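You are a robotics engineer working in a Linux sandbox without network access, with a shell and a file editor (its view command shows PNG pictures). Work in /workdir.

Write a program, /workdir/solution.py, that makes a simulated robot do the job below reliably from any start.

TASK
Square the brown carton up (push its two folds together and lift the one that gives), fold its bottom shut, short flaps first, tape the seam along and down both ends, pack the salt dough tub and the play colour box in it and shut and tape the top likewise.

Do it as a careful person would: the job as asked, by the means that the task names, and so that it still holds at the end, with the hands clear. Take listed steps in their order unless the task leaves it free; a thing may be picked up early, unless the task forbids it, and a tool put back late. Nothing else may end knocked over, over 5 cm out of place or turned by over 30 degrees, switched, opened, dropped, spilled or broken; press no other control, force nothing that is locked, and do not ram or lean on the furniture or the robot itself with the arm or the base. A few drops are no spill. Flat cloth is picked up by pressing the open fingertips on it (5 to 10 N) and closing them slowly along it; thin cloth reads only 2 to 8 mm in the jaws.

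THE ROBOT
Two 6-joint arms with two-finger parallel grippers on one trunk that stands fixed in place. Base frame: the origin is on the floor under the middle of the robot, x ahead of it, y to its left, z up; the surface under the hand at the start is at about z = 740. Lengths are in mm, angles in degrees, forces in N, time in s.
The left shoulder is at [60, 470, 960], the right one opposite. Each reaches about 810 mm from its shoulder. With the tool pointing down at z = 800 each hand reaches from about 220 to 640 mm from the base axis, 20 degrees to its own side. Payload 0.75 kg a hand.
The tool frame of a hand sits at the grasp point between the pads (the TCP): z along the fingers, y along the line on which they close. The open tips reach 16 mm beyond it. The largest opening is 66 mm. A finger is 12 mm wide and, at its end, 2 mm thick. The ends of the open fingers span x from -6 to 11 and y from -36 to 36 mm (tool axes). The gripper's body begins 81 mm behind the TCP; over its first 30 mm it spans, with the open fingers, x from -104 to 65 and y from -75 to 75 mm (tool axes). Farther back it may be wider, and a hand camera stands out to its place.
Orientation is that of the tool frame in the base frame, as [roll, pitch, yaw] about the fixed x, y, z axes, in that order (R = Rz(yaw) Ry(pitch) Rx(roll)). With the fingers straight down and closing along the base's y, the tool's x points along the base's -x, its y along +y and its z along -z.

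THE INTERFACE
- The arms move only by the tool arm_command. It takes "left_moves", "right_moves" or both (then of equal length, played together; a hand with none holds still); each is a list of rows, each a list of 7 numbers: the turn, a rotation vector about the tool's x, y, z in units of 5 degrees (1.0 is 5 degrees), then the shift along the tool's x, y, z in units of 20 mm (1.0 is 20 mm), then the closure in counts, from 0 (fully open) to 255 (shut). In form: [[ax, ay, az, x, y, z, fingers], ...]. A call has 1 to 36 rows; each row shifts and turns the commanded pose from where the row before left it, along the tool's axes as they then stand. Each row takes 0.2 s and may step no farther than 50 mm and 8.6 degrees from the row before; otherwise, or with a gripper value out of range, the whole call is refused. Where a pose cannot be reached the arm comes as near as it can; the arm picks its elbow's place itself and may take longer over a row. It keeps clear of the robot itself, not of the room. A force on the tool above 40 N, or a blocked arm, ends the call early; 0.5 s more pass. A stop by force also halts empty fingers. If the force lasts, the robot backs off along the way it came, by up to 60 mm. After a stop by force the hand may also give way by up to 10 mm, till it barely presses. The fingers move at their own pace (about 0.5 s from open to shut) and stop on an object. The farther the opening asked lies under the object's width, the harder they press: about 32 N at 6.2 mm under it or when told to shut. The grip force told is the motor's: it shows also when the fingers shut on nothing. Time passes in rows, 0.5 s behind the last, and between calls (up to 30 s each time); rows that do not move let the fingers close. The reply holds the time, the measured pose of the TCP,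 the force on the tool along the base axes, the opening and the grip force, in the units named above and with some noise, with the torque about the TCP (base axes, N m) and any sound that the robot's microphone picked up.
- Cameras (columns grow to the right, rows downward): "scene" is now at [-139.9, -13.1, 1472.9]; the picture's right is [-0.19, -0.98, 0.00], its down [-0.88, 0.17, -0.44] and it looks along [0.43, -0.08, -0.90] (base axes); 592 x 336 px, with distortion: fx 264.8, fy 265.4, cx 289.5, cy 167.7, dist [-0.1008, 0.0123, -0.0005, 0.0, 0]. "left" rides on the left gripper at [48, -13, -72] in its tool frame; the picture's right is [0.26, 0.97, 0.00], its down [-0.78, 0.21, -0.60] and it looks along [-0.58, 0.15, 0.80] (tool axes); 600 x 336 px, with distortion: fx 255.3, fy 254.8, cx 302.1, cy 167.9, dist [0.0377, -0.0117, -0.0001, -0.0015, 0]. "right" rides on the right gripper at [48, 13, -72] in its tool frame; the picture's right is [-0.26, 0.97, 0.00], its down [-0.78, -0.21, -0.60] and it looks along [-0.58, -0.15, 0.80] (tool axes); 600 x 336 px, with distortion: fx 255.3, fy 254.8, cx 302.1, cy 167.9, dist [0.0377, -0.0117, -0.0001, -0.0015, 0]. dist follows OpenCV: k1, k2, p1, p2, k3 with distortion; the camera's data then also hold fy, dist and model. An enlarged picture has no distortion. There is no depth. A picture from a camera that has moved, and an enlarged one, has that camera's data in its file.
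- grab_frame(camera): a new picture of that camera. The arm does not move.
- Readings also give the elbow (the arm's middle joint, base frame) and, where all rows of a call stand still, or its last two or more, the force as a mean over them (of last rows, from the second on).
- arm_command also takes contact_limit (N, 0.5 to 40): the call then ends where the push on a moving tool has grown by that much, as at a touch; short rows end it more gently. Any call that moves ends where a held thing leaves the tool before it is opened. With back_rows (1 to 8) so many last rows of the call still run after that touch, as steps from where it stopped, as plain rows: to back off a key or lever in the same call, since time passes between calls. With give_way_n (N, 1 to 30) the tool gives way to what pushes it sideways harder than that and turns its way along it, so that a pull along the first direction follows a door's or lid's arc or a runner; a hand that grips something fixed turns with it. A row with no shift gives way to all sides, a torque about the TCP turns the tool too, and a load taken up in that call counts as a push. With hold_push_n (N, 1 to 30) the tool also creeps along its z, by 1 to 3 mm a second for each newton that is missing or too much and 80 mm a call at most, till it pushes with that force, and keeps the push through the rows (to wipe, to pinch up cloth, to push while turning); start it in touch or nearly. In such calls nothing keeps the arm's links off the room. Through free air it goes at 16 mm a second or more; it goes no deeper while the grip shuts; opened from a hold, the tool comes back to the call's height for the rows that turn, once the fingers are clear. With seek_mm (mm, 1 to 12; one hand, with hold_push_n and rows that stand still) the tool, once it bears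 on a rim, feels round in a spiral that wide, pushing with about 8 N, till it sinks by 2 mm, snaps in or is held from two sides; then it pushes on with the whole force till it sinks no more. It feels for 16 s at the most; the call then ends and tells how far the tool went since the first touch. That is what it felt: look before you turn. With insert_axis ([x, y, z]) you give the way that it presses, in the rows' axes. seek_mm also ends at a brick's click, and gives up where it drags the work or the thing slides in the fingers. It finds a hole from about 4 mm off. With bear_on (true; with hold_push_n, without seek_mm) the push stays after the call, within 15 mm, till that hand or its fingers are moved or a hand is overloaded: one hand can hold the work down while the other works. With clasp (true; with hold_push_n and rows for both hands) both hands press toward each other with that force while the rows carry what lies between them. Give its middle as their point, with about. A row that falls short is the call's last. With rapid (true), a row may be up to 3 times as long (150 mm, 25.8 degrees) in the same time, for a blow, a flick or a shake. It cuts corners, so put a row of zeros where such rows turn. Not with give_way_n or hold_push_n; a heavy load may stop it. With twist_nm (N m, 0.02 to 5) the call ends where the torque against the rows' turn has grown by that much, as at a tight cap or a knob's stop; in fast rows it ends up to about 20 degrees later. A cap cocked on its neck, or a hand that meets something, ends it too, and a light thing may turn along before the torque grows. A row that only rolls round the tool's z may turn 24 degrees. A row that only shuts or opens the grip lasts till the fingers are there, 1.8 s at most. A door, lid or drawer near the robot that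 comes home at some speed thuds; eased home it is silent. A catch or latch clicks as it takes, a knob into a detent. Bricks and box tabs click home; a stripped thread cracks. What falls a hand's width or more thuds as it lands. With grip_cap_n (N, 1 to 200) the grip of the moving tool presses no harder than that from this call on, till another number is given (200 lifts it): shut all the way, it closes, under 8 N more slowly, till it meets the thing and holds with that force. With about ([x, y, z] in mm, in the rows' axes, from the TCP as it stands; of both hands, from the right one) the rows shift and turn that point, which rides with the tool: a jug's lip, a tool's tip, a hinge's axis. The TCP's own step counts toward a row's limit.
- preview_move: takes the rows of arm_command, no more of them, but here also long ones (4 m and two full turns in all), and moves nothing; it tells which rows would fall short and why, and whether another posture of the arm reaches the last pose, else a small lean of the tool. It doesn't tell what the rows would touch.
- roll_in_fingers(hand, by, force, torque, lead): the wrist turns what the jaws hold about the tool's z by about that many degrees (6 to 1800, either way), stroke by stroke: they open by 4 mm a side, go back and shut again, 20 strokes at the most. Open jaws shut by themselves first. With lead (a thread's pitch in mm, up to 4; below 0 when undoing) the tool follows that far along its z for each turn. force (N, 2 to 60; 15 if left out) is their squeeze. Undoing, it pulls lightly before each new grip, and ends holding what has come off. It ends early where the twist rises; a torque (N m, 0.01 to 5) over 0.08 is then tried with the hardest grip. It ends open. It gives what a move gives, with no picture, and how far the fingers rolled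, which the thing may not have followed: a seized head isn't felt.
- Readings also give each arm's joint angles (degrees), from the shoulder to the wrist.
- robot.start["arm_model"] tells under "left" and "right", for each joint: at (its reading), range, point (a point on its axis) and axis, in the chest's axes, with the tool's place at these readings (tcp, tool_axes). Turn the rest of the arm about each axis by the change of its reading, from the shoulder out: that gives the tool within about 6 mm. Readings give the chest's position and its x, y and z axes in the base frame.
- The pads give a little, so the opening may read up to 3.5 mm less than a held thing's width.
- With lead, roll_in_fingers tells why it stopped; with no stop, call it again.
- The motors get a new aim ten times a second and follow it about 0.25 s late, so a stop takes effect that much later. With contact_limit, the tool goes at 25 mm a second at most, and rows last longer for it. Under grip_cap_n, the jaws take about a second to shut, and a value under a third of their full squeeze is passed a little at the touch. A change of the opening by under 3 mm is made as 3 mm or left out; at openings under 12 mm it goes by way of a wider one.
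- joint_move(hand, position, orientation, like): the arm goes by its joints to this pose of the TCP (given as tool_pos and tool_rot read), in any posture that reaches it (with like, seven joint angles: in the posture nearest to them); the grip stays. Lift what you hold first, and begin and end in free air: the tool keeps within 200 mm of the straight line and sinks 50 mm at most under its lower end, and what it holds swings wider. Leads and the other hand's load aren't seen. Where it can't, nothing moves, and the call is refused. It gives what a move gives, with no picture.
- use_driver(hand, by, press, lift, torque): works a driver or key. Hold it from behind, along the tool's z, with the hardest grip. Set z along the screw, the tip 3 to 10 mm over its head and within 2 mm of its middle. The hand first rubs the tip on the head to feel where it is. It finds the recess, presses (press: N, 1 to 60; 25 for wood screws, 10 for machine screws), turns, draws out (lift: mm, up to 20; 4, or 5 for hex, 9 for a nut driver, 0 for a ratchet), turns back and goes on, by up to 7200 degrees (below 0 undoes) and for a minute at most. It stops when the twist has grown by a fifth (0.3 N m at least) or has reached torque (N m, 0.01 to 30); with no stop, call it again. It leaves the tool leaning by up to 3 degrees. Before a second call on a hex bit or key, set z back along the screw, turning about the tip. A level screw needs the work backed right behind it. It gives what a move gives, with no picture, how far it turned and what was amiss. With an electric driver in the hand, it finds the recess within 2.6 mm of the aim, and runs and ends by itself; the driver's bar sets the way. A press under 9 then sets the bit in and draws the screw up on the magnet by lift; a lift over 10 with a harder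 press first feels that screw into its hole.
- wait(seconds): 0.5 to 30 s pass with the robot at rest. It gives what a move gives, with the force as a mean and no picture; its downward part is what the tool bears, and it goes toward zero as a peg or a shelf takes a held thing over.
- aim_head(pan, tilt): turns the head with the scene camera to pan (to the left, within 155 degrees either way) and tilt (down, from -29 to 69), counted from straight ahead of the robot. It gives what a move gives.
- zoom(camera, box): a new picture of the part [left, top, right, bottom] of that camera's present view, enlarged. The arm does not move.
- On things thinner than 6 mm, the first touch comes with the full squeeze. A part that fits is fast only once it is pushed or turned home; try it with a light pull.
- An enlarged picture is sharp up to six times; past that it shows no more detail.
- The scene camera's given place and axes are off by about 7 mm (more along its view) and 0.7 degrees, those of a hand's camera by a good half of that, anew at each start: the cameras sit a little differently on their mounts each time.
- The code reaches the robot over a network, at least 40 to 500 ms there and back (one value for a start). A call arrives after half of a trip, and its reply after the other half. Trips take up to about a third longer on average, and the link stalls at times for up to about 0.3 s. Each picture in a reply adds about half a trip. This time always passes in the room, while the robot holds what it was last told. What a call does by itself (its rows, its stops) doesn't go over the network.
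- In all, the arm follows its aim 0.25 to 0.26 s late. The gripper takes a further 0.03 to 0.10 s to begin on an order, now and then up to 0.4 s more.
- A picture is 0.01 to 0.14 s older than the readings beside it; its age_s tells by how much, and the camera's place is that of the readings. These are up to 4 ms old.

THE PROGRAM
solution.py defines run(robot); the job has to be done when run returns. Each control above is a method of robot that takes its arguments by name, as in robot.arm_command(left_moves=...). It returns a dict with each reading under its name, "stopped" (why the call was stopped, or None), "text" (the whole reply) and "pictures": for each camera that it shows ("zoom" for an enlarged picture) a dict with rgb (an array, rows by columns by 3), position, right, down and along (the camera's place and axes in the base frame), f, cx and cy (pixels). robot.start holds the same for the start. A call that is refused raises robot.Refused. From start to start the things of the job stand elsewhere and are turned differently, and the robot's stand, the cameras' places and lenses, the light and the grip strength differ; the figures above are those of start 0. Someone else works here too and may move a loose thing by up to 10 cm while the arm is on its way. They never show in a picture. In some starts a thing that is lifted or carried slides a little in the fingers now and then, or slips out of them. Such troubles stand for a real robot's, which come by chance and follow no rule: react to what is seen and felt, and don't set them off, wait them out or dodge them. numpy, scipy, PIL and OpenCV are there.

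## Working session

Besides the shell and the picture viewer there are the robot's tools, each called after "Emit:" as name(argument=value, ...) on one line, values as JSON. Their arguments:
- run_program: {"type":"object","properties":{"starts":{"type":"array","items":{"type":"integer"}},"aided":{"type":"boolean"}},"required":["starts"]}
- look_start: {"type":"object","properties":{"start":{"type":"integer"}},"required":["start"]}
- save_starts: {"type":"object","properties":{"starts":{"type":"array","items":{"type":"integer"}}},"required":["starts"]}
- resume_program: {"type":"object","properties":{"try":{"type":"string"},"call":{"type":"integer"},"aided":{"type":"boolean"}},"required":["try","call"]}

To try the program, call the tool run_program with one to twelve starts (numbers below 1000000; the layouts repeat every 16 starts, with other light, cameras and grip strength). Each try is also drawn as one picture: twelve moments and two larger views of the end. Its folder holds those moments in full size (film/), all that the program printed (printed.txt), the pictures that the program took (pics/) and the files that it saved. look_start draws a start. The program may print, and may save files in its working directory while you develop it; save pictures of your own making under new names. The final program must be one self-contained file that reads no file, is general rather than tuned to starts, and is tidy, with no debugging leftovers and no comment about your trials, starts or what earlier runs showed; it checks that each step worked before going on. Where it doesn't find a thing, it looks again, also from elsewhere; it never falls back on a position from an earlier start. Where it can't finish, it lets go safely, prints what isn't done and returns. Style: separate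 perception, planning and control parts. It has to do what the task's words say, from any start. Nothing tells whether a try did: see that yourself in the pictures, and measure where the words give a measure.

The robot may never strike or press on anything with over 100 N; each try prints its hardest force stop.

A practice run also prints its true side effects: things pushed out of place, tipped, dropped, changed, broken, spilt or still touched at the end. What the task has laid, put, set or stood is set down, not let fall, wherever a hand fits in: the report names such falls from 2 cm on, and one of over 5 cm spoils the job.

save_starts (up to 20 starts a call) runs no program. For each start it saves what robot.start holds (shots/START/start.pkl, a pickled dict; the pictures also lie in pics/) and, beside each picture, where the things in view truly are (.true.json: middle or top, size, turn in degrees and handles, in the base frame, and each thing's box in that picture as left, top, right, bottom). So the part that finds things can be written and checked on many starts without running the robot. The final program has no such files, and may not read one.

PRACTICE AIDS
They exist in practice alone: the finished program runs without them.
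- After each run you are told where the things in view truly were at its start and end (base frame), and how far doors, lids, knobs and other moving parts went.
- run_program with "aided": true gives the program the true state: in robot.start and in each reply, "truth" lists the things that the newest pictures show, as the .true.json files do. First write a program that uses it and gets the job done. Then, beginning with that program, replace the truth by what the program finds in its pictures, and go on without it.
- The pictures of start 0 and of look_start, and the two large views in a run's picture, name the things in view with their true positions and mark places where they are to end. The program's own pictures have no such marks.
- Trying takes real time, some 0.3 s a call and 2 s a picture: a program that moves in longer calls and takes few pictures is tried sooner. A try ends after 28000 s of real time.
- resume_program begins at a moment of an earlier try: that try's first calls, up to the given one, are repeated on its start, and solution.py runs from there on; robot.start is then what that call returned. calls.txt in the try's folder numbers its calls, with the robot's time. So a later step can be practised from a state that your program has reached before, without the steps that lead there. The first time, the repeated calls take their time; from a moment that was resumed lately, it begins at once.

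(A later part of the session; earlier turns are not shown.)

```bash
cd /workdir && ls && wc -l src/*.py
```

```text
__pycache__
bak
dev
pics
runs
shots
solution.py
src
start0
view
  180 src/a_base.py
  198 src/b_control.py
  140 src/c_calibration.py
   86 src/d_things.py
  287 src/e_sight.py
  367 src/g_plan.py
  710 src/h_job.py
   13 src/z_run.py
 1981 total
```

```bash
cd /workdir && cat src/h_job.py
```

```text
# ======================================================================== the job

GRIP_FORCE = 20
WIDTHS = {TUB: (46, 60), BOX: (37, 51), GUN: (16, 28), FLAT_CARTON: (0.8, 9)}


class Job:
    """The steps of the job, each with its check."""

    def __init__(self, robot):
        self.rig = Rig(robot)
        self.left, self.right = self.rig.left, self.rig.right
        self.eyes = Eyes(self.rig)
        self.places, self.carton, self.floor = {}, None, {self.left: 0.0, self.right: 0.0}
        self.taken, self.gun_home, self.hold = {}, None, None

    def persist(self, attempt, tries, trouble):
        """Repeat an attempt till it tells that its aim is reached. Where a move is stopped, the hands back off first."""
        stopped = False
        for count in range(tries):
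            try:
                if stopped:
                    self.back_off(self.left, self.right)
                    stopped = False
                if attempt(count):
                    return
            except Stopped:
                stopped = True
        raise Failed(trouble)

    def back_off(self, *arms):
        """Put back whatever these hands hold, and take them to rest."""
        for arm in arms:
            thing, grip = self.taken.get(arm, (None, None))
            if thing is GUN and self.holds(arm, GUN):
                self.return_gun()
                continue
            arm.push = np.zeros(3)
            if thing in (TUB, BOX) and self.holds(arm, thing):
                lift = max(arm.aim.p[2] + 40, TABLE + LID + RIM + 60) - grip.p[2]
                self.rig.move({arm: arm.aim + (grip.p[2] + lift - arm.aim.p[2]) * Z}, step=15)
                self.rig.travel({arm: grip + lift * Z}, step=20)
                self.set_down(arm, grip)
            elif thing is FLAT_CARTON:
                self.rig.touch(arm, 15)
            if thing is not None:
                self.let_go(arm, min(66, arm.opening + 14))
        self.rig.move({arm: arm.aim - 30 * arm.aim.R[:, 2] for arm in arms}, step=15)
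        self.rest(*arms)

    def give_up(self):
        """Let go of everything safely, as far as that can be done."""
        for _ in range(3):
            try:
                return self.back_off(self.left, self.right)
            except (Failed, self.rig.robot.Refused):
                continue

    # ---- getting to know the room

    def calibrate(self):
        """Take pictures from many sides, to learn where the hands and the cameras truly are."""
        rig, eyes = self.rig, self.eyes
        for arm in (self.left, self.right):
            rig.swing(arm, posture(arm.hand, ASIDE))
        rig.call('aim_head', pan=0, tilt=52)
        shots = [eyes.shot('scene', (x, y, x + 210, y + 119)) for x, y in ((190, 60), (190, 140), (60, 80), (320, 90))]
        for shift in (0, 6):
            for arm in (self.left, self.right):
                for q in VIEWPOINTS:
                    rig.swing(arm, posture(arm.hand, q - vec(shift, shift, 0, 0, 0, 0)))
                    shots.append(eyes.shot(arm.hand))
                rig.swing(arm, posture(arm.hand, ASIDE))
            if eyes.calibrate(shots):
                return rig.set_zeros(eyes.calibration)
        raise Failed('the cameras show too little to place the hands by')

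    def survey(self):
        for thing in (FLAT_CARTON, GUN, TUB, BOX):
            self.find(thing)
        self.map = self.eyes.table_map(self.places)
        self.eyes.note_backdrop(self.map)
        self.stations = Stations(self.room(*self.places), self.places[GUN])
        for arm in (self.left, self.right):
            self.rig.swing(arm, REST[arm.hand])

    def room(self, *without, carton=None):
        places = {thing: place for thing, place in self.places.items() if thing not in without}
        return Room(self.map, places, carton or self.carton)

    def find(self, thing):
        """Find a thing on the table: from the head, and failing that from the hands."""
        place = self.eyes.find(thing, near=self.places.get(thing))
        for arm, q in product((self.left, self.right), VIEWPOINTS[[4, 5]]):
            if place is None and arm not in self.taken and not arm.push.any():
                back = arm.aim
                self.rig.grip(arm, OPEN)
                self.rig.swing(arm, posture(arm.hand, q))
                place = self.eyes.find(thing, arm.hand) or self.eyes.find(thing)
                self.rig.swing(arm, back)
        if place is None:
            raise Failed(f'the {thing.name} is not to be seen')
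        self.places[thing] = place
        return place

    def rest(self, *arms):
        """Raise these hands and take them out of the head's sight of the work."""
        for arm in arms:
            arm.push = np.zeros(3)
        self.rig.move({arm: arm.aim + max(0, (930 if self.carton else 900) - arm.aim(TIP)[2]) * Z for arm in arms})
        self.rig.travel({arm: REST[arm.hand] for arm in arms})
        for arm in arms:
            self.rig.resync(arm)

    # ---- taking and setting down the tub and the box

    def pick(self, arm, thing, bite):
        """Grip the tub or the box where it stands. Gives the grip's tilt."""
        rig, place = self.rig, self.places[thing]
        arm.closure = OPEN
        for _ in range(4):
            ease, tilt, grip = best_grip(self.room(thing, FLAT_CARTON), arm.hand, thing, place, bite)
            if ease < 0:
                raise Stopped(f'the {thing.name} stands out of reach')
            rig.travel({arm: grip + HOVER + 30 * grip.R[:, 0]})
            seen = self.eyes.find(thing, arm.hand, place) or self.find(thing)
            moved, place = np.linalg.norm(seen.p - place.p), seen
            self.places[thing] = place
            if moved < 15:
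                break
        grip = min((pose for _, pose in grips(thing, place, bite.at_tilt(tilt))), key=lambda pose: np.linalg.norm(pose.R - grip.R))
        rig.move({arm: [grip + HOVER, grip + 45 * Z]})
        rig.move({arm: grip}, step=5, contact_limit=20)
        rig.settle(arm)
        self.taken[arm] = thing, grip
        rig.grip(arm, SHUT, grip_cap_n=GRIP_FORCE)
        self.check_hold(arm, thing)
        return tilt

    def holds(self, arm, thing):
        return WIDTHS[thing][0] < arm.opening < WIDTHS[thing][1]

    def check_hold(self, arm, thing):
        if not self.holds(arm, thing):
            raise Stopped(f'the {thing.name} is not in the hand')

    def let_go(self, arm, opening=66):
        arm.push = np.zeros(3)
        self.rig.grip(arm, closure(opening), grip_cap_n=200)
        self.taken.pop(arm, None)

    def set_down(self, arm, pose):
        """Lower what the hand holds till it stands."""
        self.rig.move({arm: pose + 14 * Z}, step=15)
        self.rig.settle(arm)
        self.rig.touch(arm, 22)

    def packing_ease(self, thing, place):
        room = self.room(thing, FLAT_CARTON, carton=self.carton or self.stations.packing)
        return best_grip(room, 'left', thing, place, PACKING[thing])[0]

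    def park(self, thing):
        """Stand the tub or the box where the left hand can take it for packing, and where it is not in the way till then."""
        def attempt(count):
            place, room, bite, slack = self.find(thing), self.room(thing, FLAT_CARTON), PARKING[thing], 5 * count
            out_of_the_way = self.carton is not None or parking_margin(room, self.stations, thing, place) > 2 - slack
            if out_of_the_way and self.packing_ease(thing, place) > (max(0, 5 - slack) if self.carton is None else 0):
                return True
            arm = self.left if best_grip(room, 'left', thing, place, bite)[0] > 0 else self.right
            tilt = self.pick(arm, thing, bite)
            place, room = self.places[thing], self.room(thing)
            options = ((spot, best_grip(room, arm.hand, thing, spot, bite.at_tilt(tilt)))
                       for spot in spots(room, self.stations, thing, place, midway=arm is self.right)
                       if arm is self.right or self.packing_ease(thing, spot) > 10)
            spot, (_, _, grip) = next((option for option in options if option[1][0] > 5), (place, (0, 0, arm.aim)))
            lift = carrying_height(self.room(thing, FLAT_CARTON), thing, place, spot) * Z
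            self.rig.move({arm: arm.aim + lift}, step=15)
            self.rig.travel({arm: grip + lift}, step=20)
            self.set_down(arm, grip)
            self.places[thing] = spot
            self.let_go(arm)
            self.rest(arm)
        self.persist(attempt, 7, f'the {thing.name} cannot be moved out of the way')

    def make_room(self):
        self.park(TUB)
        self.park(BOX)

    # ---- squaring the carton up

    def slide_carton(self):
        """Slide the flat carton, under the fingertips, to where both hands can work on it."""
        rig, goal = self.rig, self.stations.squaring

        def attempt(_):
            place = self.find(FLAT_CARTON)
            if np.linalg.norm(place.p - goal.p) < 18 and abs(wrap(heading(place))) < 5:
                return True
            room = self.room(FLAT_CARTON)
            route = sliding_route(room, place, goal)
            grips = {rig.arms[hand]: grip for hand, grip in sliding_grips(room, [place] + route).items()}
            for arm in grips:
                arm.closure = OPEN
            rig.travel({arm: place * grip + 120 * Z for arm, grip in grips.items()})
            rig.move({arm: place * grip + 15 * Z for arm, grip in grips.items()})
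            if all(rig.touch(arm, 30) for arm in grips):
                grips = {arm: grip + (arm.aim.p - (place * grip).p) * Z for arm, grip in grips.items()}
                for pose in route:
                    for arm, grip in grips.items():
                        way = (pose * grip).p - arm.aim.p
                        arm.push = (way / max(np.linalg.norm(way), 5) * 4.5 - 11 * Z) / len(grips)
                    rig.move({arm: pose * grip for arm, grip in grips.items()}, step=8, spin=2, ease=False)
            self.rest(*grips)
        self.persist(attempt, 7, 'the flat carton cannot be slid into reach of both hands')

    def lift_fold(self, place, angle, height):
        """Push the carton's two folds together and lift the right one. Gives the carton's place once its walls stand."""
        rig, left, right = self.rig, self.left, self.right
        left.closure, right.closure = SHUT, OPEN
        floor = {left: 0.0, right: 0.0}
        prop = lambda y, rise=0.0, angle=0.0: fold_prop(place, y, floor[left] + rise, angle)
        lifter = lambda angle, out=0.0, rise=0.0: fold_lifter(place, angle, height, out, floor[right] + rise)
        rig.travel({left: prop(125, 170), right: lifter(angle, 14, 170 - raised(angle)[2])})
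        rig.move({left: prop(115, 22), right: lifter(angle, 14, 14)})
        for arm, point in [(left, TIP), (right, OUTER)][:2 if angle < 9 else 1]:
            rig.touch(arm, 40)
            floor[arm] = self.floor[arm] = arm.point(point)[2] - TABLE
        left.push = -3 * Z
        rig.move({left: [prop(115), prop(106)], right: [lifter(angle, 14), lifter(angle, 7)]}, step=8)
        rig.settle(right, within=0.7)
        rig.move({left: prop(LENGTH / 2), right: lifter(angle)}, step=8)

        def squeeze(angle, force):
            way = unit(LENGTH * Y - raised(angle)) * force
            left.push, right.push = place.R @ vec(0, -way[1], -3), place.R @ (way - np.interp(angle, (20, 45), (0, 1.5)) * Z)
            rig.move({left: [prop(LENGTH / 2, angle=angle)] * 2, right: [lifter(angle)] * 2}, step=8, spin=3)
            span = lambda one, other: np.linalg.norm(one(TIP) - other(OUTER))
            return span(left.pose, right.pose) - span(left.aim, right.aim)

        squeeze(angle, 3)
        first, path = squeeze(angle, 6), [angle]
        place = place + place.R @ Y * (place.inverse()(left.point())[1] - LENGTH / 2 - 1)
        for step, force in (stage for stage in SQUEEZE if stage[0] > angle):
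            path.append(step)
            if not -16 < squeeze(step, force) < first + (5.5 if step <= 30 else 20):
                break
        else:
            return place
        for step in sorted(set(path[:-1]), reverse=True):
            squeeze(step, 4)
        left.push, right.push = np.zeros(3), np.zeros(3)
        rig.move({left: left.aim + place.R @ vec(0, 8, 16), right: right.aim - place.R @ Y * 15}, step=6)
        rig.move({left: left.aim + place.R @ vec(0, 70, 150), right: right.aim + 120 * Z})
        return None

    def overbend(self, place, angle, furthest):
        """Lean the walls far past upright by a fingertip on top, so that they spring back to square."""
        rig, left, right = self.rig, self.left, self.right
        propped, right.closure = left.push.any(), OPEN
        top = lambda angle, rise: top_presser(place, angle, rise)
        if not propped:
            rig.travel({right: top(angle, 60)})
            rig.move({right: top(angle, 12)})
        right.push = place.R @ vec(0, 2, -4)
        rig.move({right: top(angle, -2)}, step=4, spin=2)
        rise = right.point(INNER)[2] - top(angle, 0)(INNER)[2]
        right.push = place.R @ vec(0, 2, -8)
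        rig.move({right: [top(angle, rise)] * 2})
        if propped:
            left.push = np.zeros(3)
            rig.move({left: left.aim + place.R @ vec(0, 35, 8), right: top(97, rise)}, step=6, spin=2)
            rig.move({left: left.aim + place.R @ vec(0, 110, 190)})
        for step in np.linspace(97, furthest, 6):
            right.push = place.R @ vec(0, np.interp(step, (90, 120), (2.5, 0)), -np.interp(step, (100, 140), (8, 4)))
            rig.move({right: top(step, rise)}, step=8, spin=3)
        rig.call('wait', seconds=6)
        right.push = np.zeros(3)
        rig.move({right: [top(step, rise + 0.15 * (furthest - step)) for step in np.linspace(furthest, 100, 4)[1:]]
                  + [top(95, 35)]}, step=10, spin=4)

    def square_up(self):
        heights, furthest = (6, 5, 7.5, 4, 6.5, 8.5, 3, 6, 5, 7), 141

        def attempt(count):
            nonlocal furthest
            place, angle = self.eyes.tube(self.places[FLAT_CARTON])
            if place is None or angle < 9:
                self.slide_carton()
                place, angle = self.places[FLAT_CARTON], 2
            self.places[FLAT_CARTON] = place
            if abs(angle - 90) < 6:
                return True
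            if angle < 76:
                place, angle = self.lift_fold(place, angle, heights[count] if angle < 9 else -2), 87
            else:
                furthest += 0.8 * (90 - angle)
            if place is not None:
                self.overbend(place, angle, furthest)
            self.rest(self.left, self.right)
        self.persist(attempt, len(heights), 'the carton does not stay square')

    def raise_carton(self, place, goal):
        """Take the lying carton by its upper bottom flap and stand it on its head."""
        rig, arm = self.rig, self.right
        level = as_standing(place) * flap_pinch()
        grip = level.turned(place.R @ Y * 18, level(TIP))
< truncated lines 309-403 >
...  right.push = -15 * Z - left.push * (1, 1, 0)
            rig.move({left: goal, right: right.aim}, step=8)
        rig.press(left, -14 * Z)
        right.push = np.zeros(3)
        rig.move({right: right.aim + carton.R @ vec(-10, 20, 40)})
        rig.press(left, -20 * Z)
        self.rest(right)

    def flaps_held(self):
        return abs(self.felt(self.left).inverse()(self.left.point())[2] - LID - 2) < 9

    def hold_flaps(self, lower):
        """Press the half risen long flaps shut again, from above, with the open left hand."""
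        rig, left = self.rig, self.left
        left.closure, pose = OPEN, flap_holder(self.felt(left), 90, 37)
        self.carton = self.eyes.carton(self.carton, SHUT_END, lower) or self.carton
        rig.travel({left: pose + 90 * Z})
        rig.settle(left)
        for rise, force in ((35, 3), (15, 8), (0, 14), (0, 20)):
            left.push = -force * Z
            rig.move({left: pose + rise * Z}, step=6)
        if not self.flaps_held():
            raise Stopped('the flaps do not shut')

    def fold_flaps(self, lower):
        def attempt(count):
            if count:
                self.back_off(self.left, self.right)
                self.see_carton(OPEN_END, lower)
            self.fold_short_flaps()
            self.fold_long_flaps()
            return self.flaps_held()
        self.persist(attempt, 4, 'the flaps do not shut')

    # ---- taping

    def grip_gun(self):
        """Shut the right hand on the lying gun's handle. Gives where the gun lay."""
        rig, arm, place = self.rig, self.right, self.find(GUN)
        for _ in range(3):
            arm.closure, aimed = closure(50), place
            rig.travel({arm: gun_grip(aimed, arm.zero) + HOVER})
            place = self.eyes.find(GUN, 'right', aimed) or self.eyes.find(GUN, near=aimed) or aimed
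            if close_to(place, aimed, 15, 8):
                place = aimed
                break
        self.places[GUN], grip = place, gun_grip(place, arm.zero)
        rig.move({arm: grip + 30 * Z})
        rig.move({arm: grip}, step=8)
        rig.settle(arm)
        self.taken[arm] = GUN, grip
        rig.grip(arm, SHUT, grip_cap_n=200)
        self.check_hold(arm, GUN)
        return place

    def take_gun(self):
        """Grip the gun's handle, let the gun swing down about it on its toe, and bring it upright."""
        rig, arm = self.rig, self.right
        place = self.grip_gun()
        self.gun_home, self.hold, grip = self.gun_home or place, None, self.taken[arm][1]
        rig.grip(arm, SHUT, grip_cap_n=12)
        arm.push = 0.6 * GUN_WEIGHT * Z
        rig.move({arm: [gun_raised(grip, angle) for angle in np.linspace(0, GUN_HANG, 6)[1:]]}, step=15)
        rig.settle(arm)
        rig.grip(arm, SHUT, grip_cap_n=200)
        self.show_gun()

    def show_gun(self):
        """Bring the gun before the head, and see how it hangs in the fingers."""
        rig, arm, shown = self.rig, self.right, gun_shown(self.carton)
        high = lambda pose: pose + (self.carton.p[2] + 280 - pose(TIP)[2]) * Z
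        arm.push = GUN_WEIGHT * Z
        if self.hold is None:
            rig.move({arm: [arm.aim + 20 * Z, at(GUN_TURNING, arm.aim.R)]}, step=15)
            rig.move({arm: gun_turning(arm.aim, shown)}, spin=8)
            self.hold = gun_hold(GUN_HANG + 4)
        elif np.linalg.norm(arm.aim.p - shown.p) > 30:
            rig.move({arm: [high(arm.aim), high(shown + vec(-40, 90, 0)), shown]}, step=20, spin=5)
        self.check_hold(arm, GUN)
        self.hold = self.eyes.gun_hold(arm.pose, self.hold) or self.hold

    def return_gun(self):
        """Set the gun on its toe where it belongs, and let it down on its side."""
        rig, arm = self.rig, self.right
        self.show_gun()
        grip, hold = gun_grip(self.gun_home, arm.zero), self.hold
        hang = np.degrees(np.arctan2(hold.R[0, 2], -hold.R[2, 2]))
        lowered = lambda angle: gun_raised(grip, angle, hold(TIP))
        rig.move({arm: gun_turning(arm.aim, at(GUN_TURNING, grip.R))}, spin=8)
        rig.move({arm: [lowered(hang) + 30 * Z, lowered(hang - 2)]}, step=12)
        arm.push = 0.6 * GUN_WEIGHT * Z
        rig.move({arm: lowered(hang - 6)}, step=8, grip_cap_n=12)
        rig.move({arm: [lowered(angle) for angle in np.linspace(hang - 6, 4, 5)[1:]]}, step=12)
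        arm.push = np.zeros(3)
        rig.move({arm: lowered(0)}, step=4)
        self.let_go(arm, 50)
        self.rest(arm)

    def tidy_gun(self):
        """Put the gun back, and see that it lies where it belongs."""
        def attempt(count):
            if self.right not in self.taken:
                if close_to(self.find(GUN), self.gun_home, 18 + 5 * count, 9 + 3 * count):
                    return True
                self.take_gun()
            self.return_gun()
        self.persist(attempt, 6, 'the tape gun is not back in its place')
        self.gun_home = None

    def roll(self, along, height, lean, forward=0.0, down=0.0, step=6):
        """Take the gun's roller to a place at the seam, pressing forward and down. Gives where it seems to be."""
        left, right, carton = self.left, self.right, self.felt(self.right)
        right.push = carton.R @ vec(forward, 0, GUN_WEIGHT - down)
        paths = {right: taping_gun(carton, along, height, lean) * self.hold}
        if left.push.any():
            left.push, paths[left] = carton.R @ vec(-0.6 * forward, 0, left.push[2]), left.aim
        self.rig.move(paths, step=step, spin=4)
        return (carton.inverse() * right.pose * self.hold.inverse())(ROLLER)

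    def catch_tape(self):
        """Press the tape's end on the far wall and roll it up toward the edge. Gives where the wall seems to be, if it holds."""
        rig, roll = self.rig, self.roll
        for lean, force in ((-18, 9), (-24, 11), (-18, 14)):
            roll(-WALL - 15, -5, lean, step=10)
            rig.settle(self.right)
            wall = roll(-WALL, -5, lean, 6)[0]
            wall = min(roll(wall, -5, lean, force)[0], -WALL + 12)
            rig.heard = ''
            on_wall = roll(wall, 30, -18, force)[0]
            if 'rip' in rig.heard and 'snap' not in rig.heard:
                return on_wall
            roll(-WALL - 15, 30, -18)
        return None

    def tape_seam(self, wall):
        """Roll the tape over the far edge and along the seam, the left hand making way and then holding on behind the gun."""
        rig, left, carton, roll = self.rig, self.left, self.carton, self.roll
        for height in range(41, 80, 4):
            if roll(wall - 4, height, -18, 9)[0] > wall + 4:
                break
        roll(-WALL + 8, height + 10, -14, 7)
        for height in range(height + 14, 90, 5):
            if roll(-96, height, -8, 2)[0] > -101:
                break
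        top = level = LID + ROLLER_RADIUS - 2
        settled = lambda place: np.clip(place[2], level - 14, level + 8)
        roll(-94, top, -3, 3, 4)
        for along in (-90, -60, -30):
            top = settled(roll(along, top, 8, 3, 11))
        holder, left.push = seam_holder(self.felt(left)), np.zeros(3)
        rig.move({left: [left.aim + carton.R @ way for way in (vec(20, -10, 45), vec(5, -110, 60))]})
        left.closure = SHUT
        rig.move({left: holder + carton.R @ vec(40, -110, 60)})
        for along, lean in ((0, 20), (30, 32), (60, 44), (88, 56)):
            top = settled(roll(along, top, lean, 3, 11))
        rig.move({left: [holder + carton.R @ vec(0, -50, 35), holder + 12 * Z]})
        rig.settle(left)
        for force in (8, 22):
            left.push = -force * Z
            rig.move({left: holder}, step=5)
        return settled(roll(104, top, 58, 2, 11))

    def tape_near_end(self, top):
        """Roll the tape down the near wall. The gun swings down in the fingers as it is pressed there, so the hand rises."""
        roll = self.roll
        roll(WALL, top + 2, 60, 1)
        roll(WALL + 4, top - 9, 60)
        self.rig.settle(self.right)
        wall = roll(WALL - 2, top - 8, 60, -4)[0]
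        for rise in (-2, 3):
            wall = max(roll(wall - 2, top + rise, 60, -8)[0], WALL - 22)
        roll(wall, top - 40, 60, -8)

    def lay_tape(self):
        """Roll the tape up the far end, along the seam and down the near end, and cut it. True if it went on in one piece."""
        rig, left = self.rig, self.left
        self.roll(-190, 70, 0, step=15)
        wall = self.catch_tape()
        if wall is None:
            self.roll(-190, 70, 0, step=15)
            return False
        self.tape_near_end(self.tape_seam(wall))
        whole = 'snap' not in rig.heard
        for along, height, lean in ((WALL + 8, 10, 58), (150, 25, 48), (160, 90, 30)):
            self.roll(along, height, lean)
        left.push = np.zeros(3)
        rig.move({left: [left.aim + 25 * Z, left.aim + self.carton.R @ vec(40, -130, 80)]})
        self.rest(left)
        return whole

    def tape(self, lower):
        """Tape the shut flaps, and again if the tape has torn or does not show along the seam and down the end."""
        def attempt(_):
            if not self.left.push.any():
                self.hold_flaps(lower)
            if self.right not in self.taken:
                self.take_gun()
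            whole = self.lay_tape()
            self.show_gun()
            if whole:
                self.carton = self.eyes.carton(self.carton, SHUT_END, lower) or self.carton
                return self.eyes.taped(self.carton)
        self.persist(attempt, 6, 'the tape does not hold')
        self.tidy_gun()

    # ---- moving the carton between both hands

    def clasp(self, clasp, share=0.0, out=0.0, rise=0.0, drift=None, **options):
        """Take both hands to their places in a clasp, pressing toward each other with a share of its force."""
        paths = {}
        for arm, side in ((self.left, 1), (self.right, -1)):
            arm.push = -side * share * clasp.force * clasp.middle.R[:, 0]
            paths[arm] = clasp.pose(arm.hand, out) + (self.floor[arm] + rise) * Z + (drift[arm] if drift else 0)
        self.rig.move(paths, **options)

    def spread(self, clasp):
        """How much farther apart than they are aimed the clasping hands stand."""
        left, right = (arm.point() - arm.aim(TIP) for arm in (self.left, self.right))
        return (left - right) @ clasp.middle.R[:, 0]

    def carry(self, route):
        """Take the carton along a route of clasps, making up for how the arms trail; stop if it gets away."""
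        arms, clasp = (self.left, self.right), route[0]
        self.left.closure = self.right.closure = closure(clasp.opening)
        self.rig.travel({arm: clasp.pose(arm.hand, 35) + 120 * Z for arm in arms})
        self.clasp(clasp, out=25, rise=20)
        self.clasp(clasp, out=15)
        self.rig.settle(*arms)
        for share in (0.2, 0.6, 1):
            self.clasp(clasp, share, step=4)
        drift = {arm: np.zeros(3) for arm in arms}
        for clasp in route[1:] if abs(self.spread(clasp)) < 14 else ():
            self.clasp(clasp, 1, drift=drift, step=10, spin=5, ease=False)
            if self.spread(clasp) < -16:
                break
            apart = clasp.middle.R[:, 0] * self.spread(clasp) / 2
            for arm, side in zip(arms, (1, -1)):
                drift[arm] = 0.4 * drift[arm] - 0.6 * (arm.point() - arm.aim(TIP) - side * apart)
        self.clasp(clasp, 0.3, drift=drift)
        self.clasp(clasp, out=18, rise=5, drift=drift, step=5)
        self.clasp(clasp, out=35, rise=TABLE + 210 - clasp.middle.p[2])
        self.rest(*arms)

    def see_carton(self, upper, lower, *elsewhere):
        """Find the standing carton again, where it was or at other places where it may be."""
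        for place in (*elsewhere, self.carton):
            seen = self.eyes.carton(place, upper, lower)
            if seen is not None:
                self.carton = seen
                return seen
        raise Failed('the carton is not to be seen standing')

    def bring(self, station, upper, lower, pivot=0.0, leeway=0.0):
        """Bring the standing carton to a station."""
        def attempt(count):
            carton, slack = self.see_carton(upper, lower, *[station][:count]), leeway + min(12 + 6 * count, 30)
            if close_to(carton, station, slack, slack / 2):
                return True
            self.carry(shifting_route(carton, station, BARE if lower == SHUT_END else -BARE, pivot))
        self.persist(attempt, 6, 'the carton does not come along')

    def flip(self):
        """Turn the carton over between both hands."""
        station, height = flipping_place(Room(self.map, self.places), self.stations.packing)

        def attempt(count):
            if count and not self.eyes.taped(self.see_carton(SHUT_END, OPEN_END), ends=False):
                return self.see_carton(OPEN_END, SHUT_END)
            self.bring(station, SHUT_END, OPEN_END)
            self.carry(flipping_route(self.carton, height))
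        self.persist(attempt, 5, 'the carton does not turn over')

    # ---- packing

    def stow(self, thing):
        """Set the tub or the box on the carton's floor."""
        rig, arm, over_rim = self.rig, self.left, (LID + RIM + 15) * Z
        self.pick(arm, thing, PACKING[thing])
        rig.move({arm: [arm.aim + 15 * Z, arm.aim + over_rim]}, step=15)
        self.see_carton(OPEN_END, SHUT_END)
        pose = stowing(self.felt(arm), thing)
        rig.travel({arm: pose + over_rim}, step=20)
        rig.move({arm: pose + 75 * Z}, step=15)
        rig.settle(arm)
        self.set_down(arm, pose)
        self.let_go(arm, min(66, arm.opening + 13))
        rig.move({arm: [arm.aim + 30 * Z, arm.aim + over_rim - 30 * Z]}, step=12)
        arm.closure = OPEN
        self.rest(arm)

    def pack(self, thing):
        def attempt(count):
            if count and self.eyes.inside(thing, self.see_carton(OPEN_END, SHUT_END)):
                return True
            self.bring(self.stations.packing, OPEN_END, SHUT_END, CONTENTS * (thing is BOX), 15)
            self.park(thing)
            self.stow(thing)
        self.persist(attempt, 6, f'the {thing.name} does not get into the carton')
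        del self.places[thing]

    def steps(self):
        return [('look round', self.calibrate), ('find the things', self.survey), ('make room', self.make_room),
                ('slide the carton into reach', self.slide_carton), ('square the carton up', self.square_up),
                ('stand it on its head', self.stand_up), ('fold its bottom shut', lambda: self.fold_flaps(OPEN_END)),
                ('tape its bottom', lambda: self.tape(OPEN_END)), ('turn it over', self.flip),
                ('pack the tub', lambda: self.pack(TUB)), ('pack the box', lambda: self.pack(BOX)),
                ('bring it back', lambda: self.bring(self.stations.taping, OPEN_END, SHUT_END, CONTENTS)),
                ('fold its top shut', lambda: self.fold_flaps(SHUT_END)), ('tape its top', lambda: self.tape(SHUT_END))]
```

```bash
cd /workdir && sed -n 300,410p src/h_job.py; cat src/z_run.py
```

```text
                self.overbend(place, angle, furthest)
            self.rest(self.left, self.right)
        self.persist(attempt, len(heights), 'the carton does not stay square')

    def raise_carton(self, place, goal):
        """Take the lying carton by its upper bottom flap and stand it on its head."""
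        rig, arm = self.rig, self.right
        level = as_standing(place) * flap_pinch()
        grip = level.turned(place.R @ Y * 18, level(TIP))
        arm.closure = OPEN
        rig.swing(arm, grip - 60 * grip.R[:, 2] + 90 * Z)
        rig.move({arm: grip - 50 * grip.R[:, 2]})
        rig.settle(arm)
        rig.move({arm: grip}, step=10)
        self.taken[arm] = FLAT_CARTON, grip
        rig.grip(arm, SHUT)
        self.check_hold(arm, FLAT_CARTON)
        rig.move({arm: [pose * flap_pinch() for pose in raising_route(place, goal)]}, step=12, spin=4)
        rig.settle(arm)
        rig.move({arm: goal * flap_pinch()}, step=4)
        self.let_go(arm, 27)
        rig.move({arm: arm.aim + 55 * Z})
        self.rest(arm)

    def stand_up(self):
        goal = self.stations.taping + RIM * Z

        def attempt(count):
            if count:
                self.carton = self.eyes.carton(goal, OPEN_END, OPEN_END)
                if self.carton is not None:
                    return True
                self.square_up()
            self.raise_carton(self.places[FLAT_CARTON], goal)
        self.persist(attempt, 5, 'the carton does not stand up')
        del self.places[FLAT_CARTON]

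    # ---- folding the flaps

    def felt(self, arm):
        """The carton's place, at the height at which this hand has felt the table."""
        return self.carton + self.floor[arm] * Z

    def fold_short_flaps(self):
        """Fold both short flaps in: the far one till it stays, while the left hand goes on holding the near one."""
        rig, left, right, carton = self.rig, self.left, self.right, self.carton

        def near(angle, reach, force=0.0):
            point, way = short_flap(1, angle, reach, -WIDTH / 2 - BOARD + 19)
            left.push = carton.R @ way * force
            return at(self.felt(left)(point - 2 * way), leaning(carton, np.interp(angle, (0, 60), (35, 30)), 0, -Y))

        def far(angle, reach, force=0.0, across=-30, tilt=None, lean=0):
            point, way = short_flap(-1, angle, reach, across)
            right.push = carton.R @ way * force
            tilt = np.interp(angle, (0, 90), (40, 25)) if tilt is None else tilt
            return at(self.felt(right)(point), leaning(carton, -tilt, lean, X))

        left.closure, right.closure = closure(50), SHUT
        rig.travel({left: near(-35, 45) + 60 * Z, right: far(-35, 45) + 60 * Z})
        rig.move({left: near(-25, 45), right: far(-25, 45)})
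        rig.settle(left, right)
        for angle, reach in ((0, 45), (20, 44), (40, 42), (60, 39), (80, 36), (93, 34)):
            force = SHORT_CREASE / reach * min(1, 0.2 + angle / 20)
            rig.move({left: near(angle, reach, force), right: far(angle, reach, force)}, step=8)
        for angle, across, tilt, lean in ((115, -24, 15, 4), (135, -18, 7, 8), (152, -15, 3, 10)):
            rig.move({right: far(angle, 38, SHORT_CREASE / 38, across, tilt, lean)}, step=5, spin=4)
        rig.call('wait', seconds=6)
        rig.move({left: near(93, 34, 4), right: far(120, 38, 2, -15, 7, 8)}, step=8)
        rig.move({right: [far(75, 38, 0, -15, 7, 8), far(75, 38, 0, -15, 7, 8) + 90 * Z]})
        rig.settle(left)

    def fold_long_flaps(self):
        """Fold the long flaps over the short ones, and leave the open left hand holding both."""
        rig, left, right, carton = self.rig, self.left, self.right, self.carton

        def shut_finger(angle, reach, force=0.0):
            point, way = long_flap(1, angle, reach, 32)
            right.push = carton.R @ way * force
            return at(self.felt(right)(point), leaning(carton, -28, np.interp(angle, (0, 60), (15, 27)), Y))

        def outer_finger(angle, reach, force=0.0):
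            left.push = carton.R @ long_flap(-1, angle, reach, 0)[1] * force
            return flap_holder(self.felt(left), angle, reach)

        rig.grip(left, closure(36))
        rig.travel({right: shut_finger(-25, 58) + 60 * Z})
        rig.move({right: shut_finger(-20, 58)})
        rig.settle(right)
        holding = left.push
        for angle, reach in ((0, 58), (15, 58), (30, 56), (45, 54), (60, 51), (75, 48), (90, 46)):
            goal = shut_finger(angle, reach, LONG_CREASE / reach * min(1, 0.15 + angle / 20))
            left.push = holding - right.push * (1, 1, 0)
            rig.move({right: goal, left: left.aim}, step=8)
            if np.linalg.norm(right.point() - goal(TIP)) > 16:
                raise Stopped('a long flap has jammed')
        rig.press(right, -15 * Z)
        left.push = np.zeros(3)
        rig.grip(left, closure(50))
        left.closure = OPEN
        rig.move({left: [left.aim + 40 * Z, outer_finger(-10, 54)]}, step=12)
        for angle, reach in ((0, 54), (15, 53), (30, 51), (45, 48), (60, 44), (75, 40), (90, 37)):
            goal = outer_finger(angle, reach, LONG_CREASE / reach * min(1, 0.15 + angle / 20))
            right.push = -15 * Z - left.push * (1, 1, 0)
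            rig.move({left: goal, right: right.aim}, step=8)
        rig.press(left, -14 * Z)
        right.push = np.zeros(3)
        rig.move({right: right.aim + carton.R @ vec(-10, 20, 40)})
        rig.press(left, -20 * Z)
        self.rest(right)



def run(robot):
    job = Job(robot)
    steps = job.steps()
    for done, (_, step) in enumerate(steps):
        try:
            step()
        except (Failed, robot.Refused) as trouble:
            job.give_up()
            print(f'Stopped: {trouble}. Not done: ' + '; '.join(name for name, _ in steps[done:]) + '.')
            return
    print('The carton is packed, and taped at the bottom and the top.')
```

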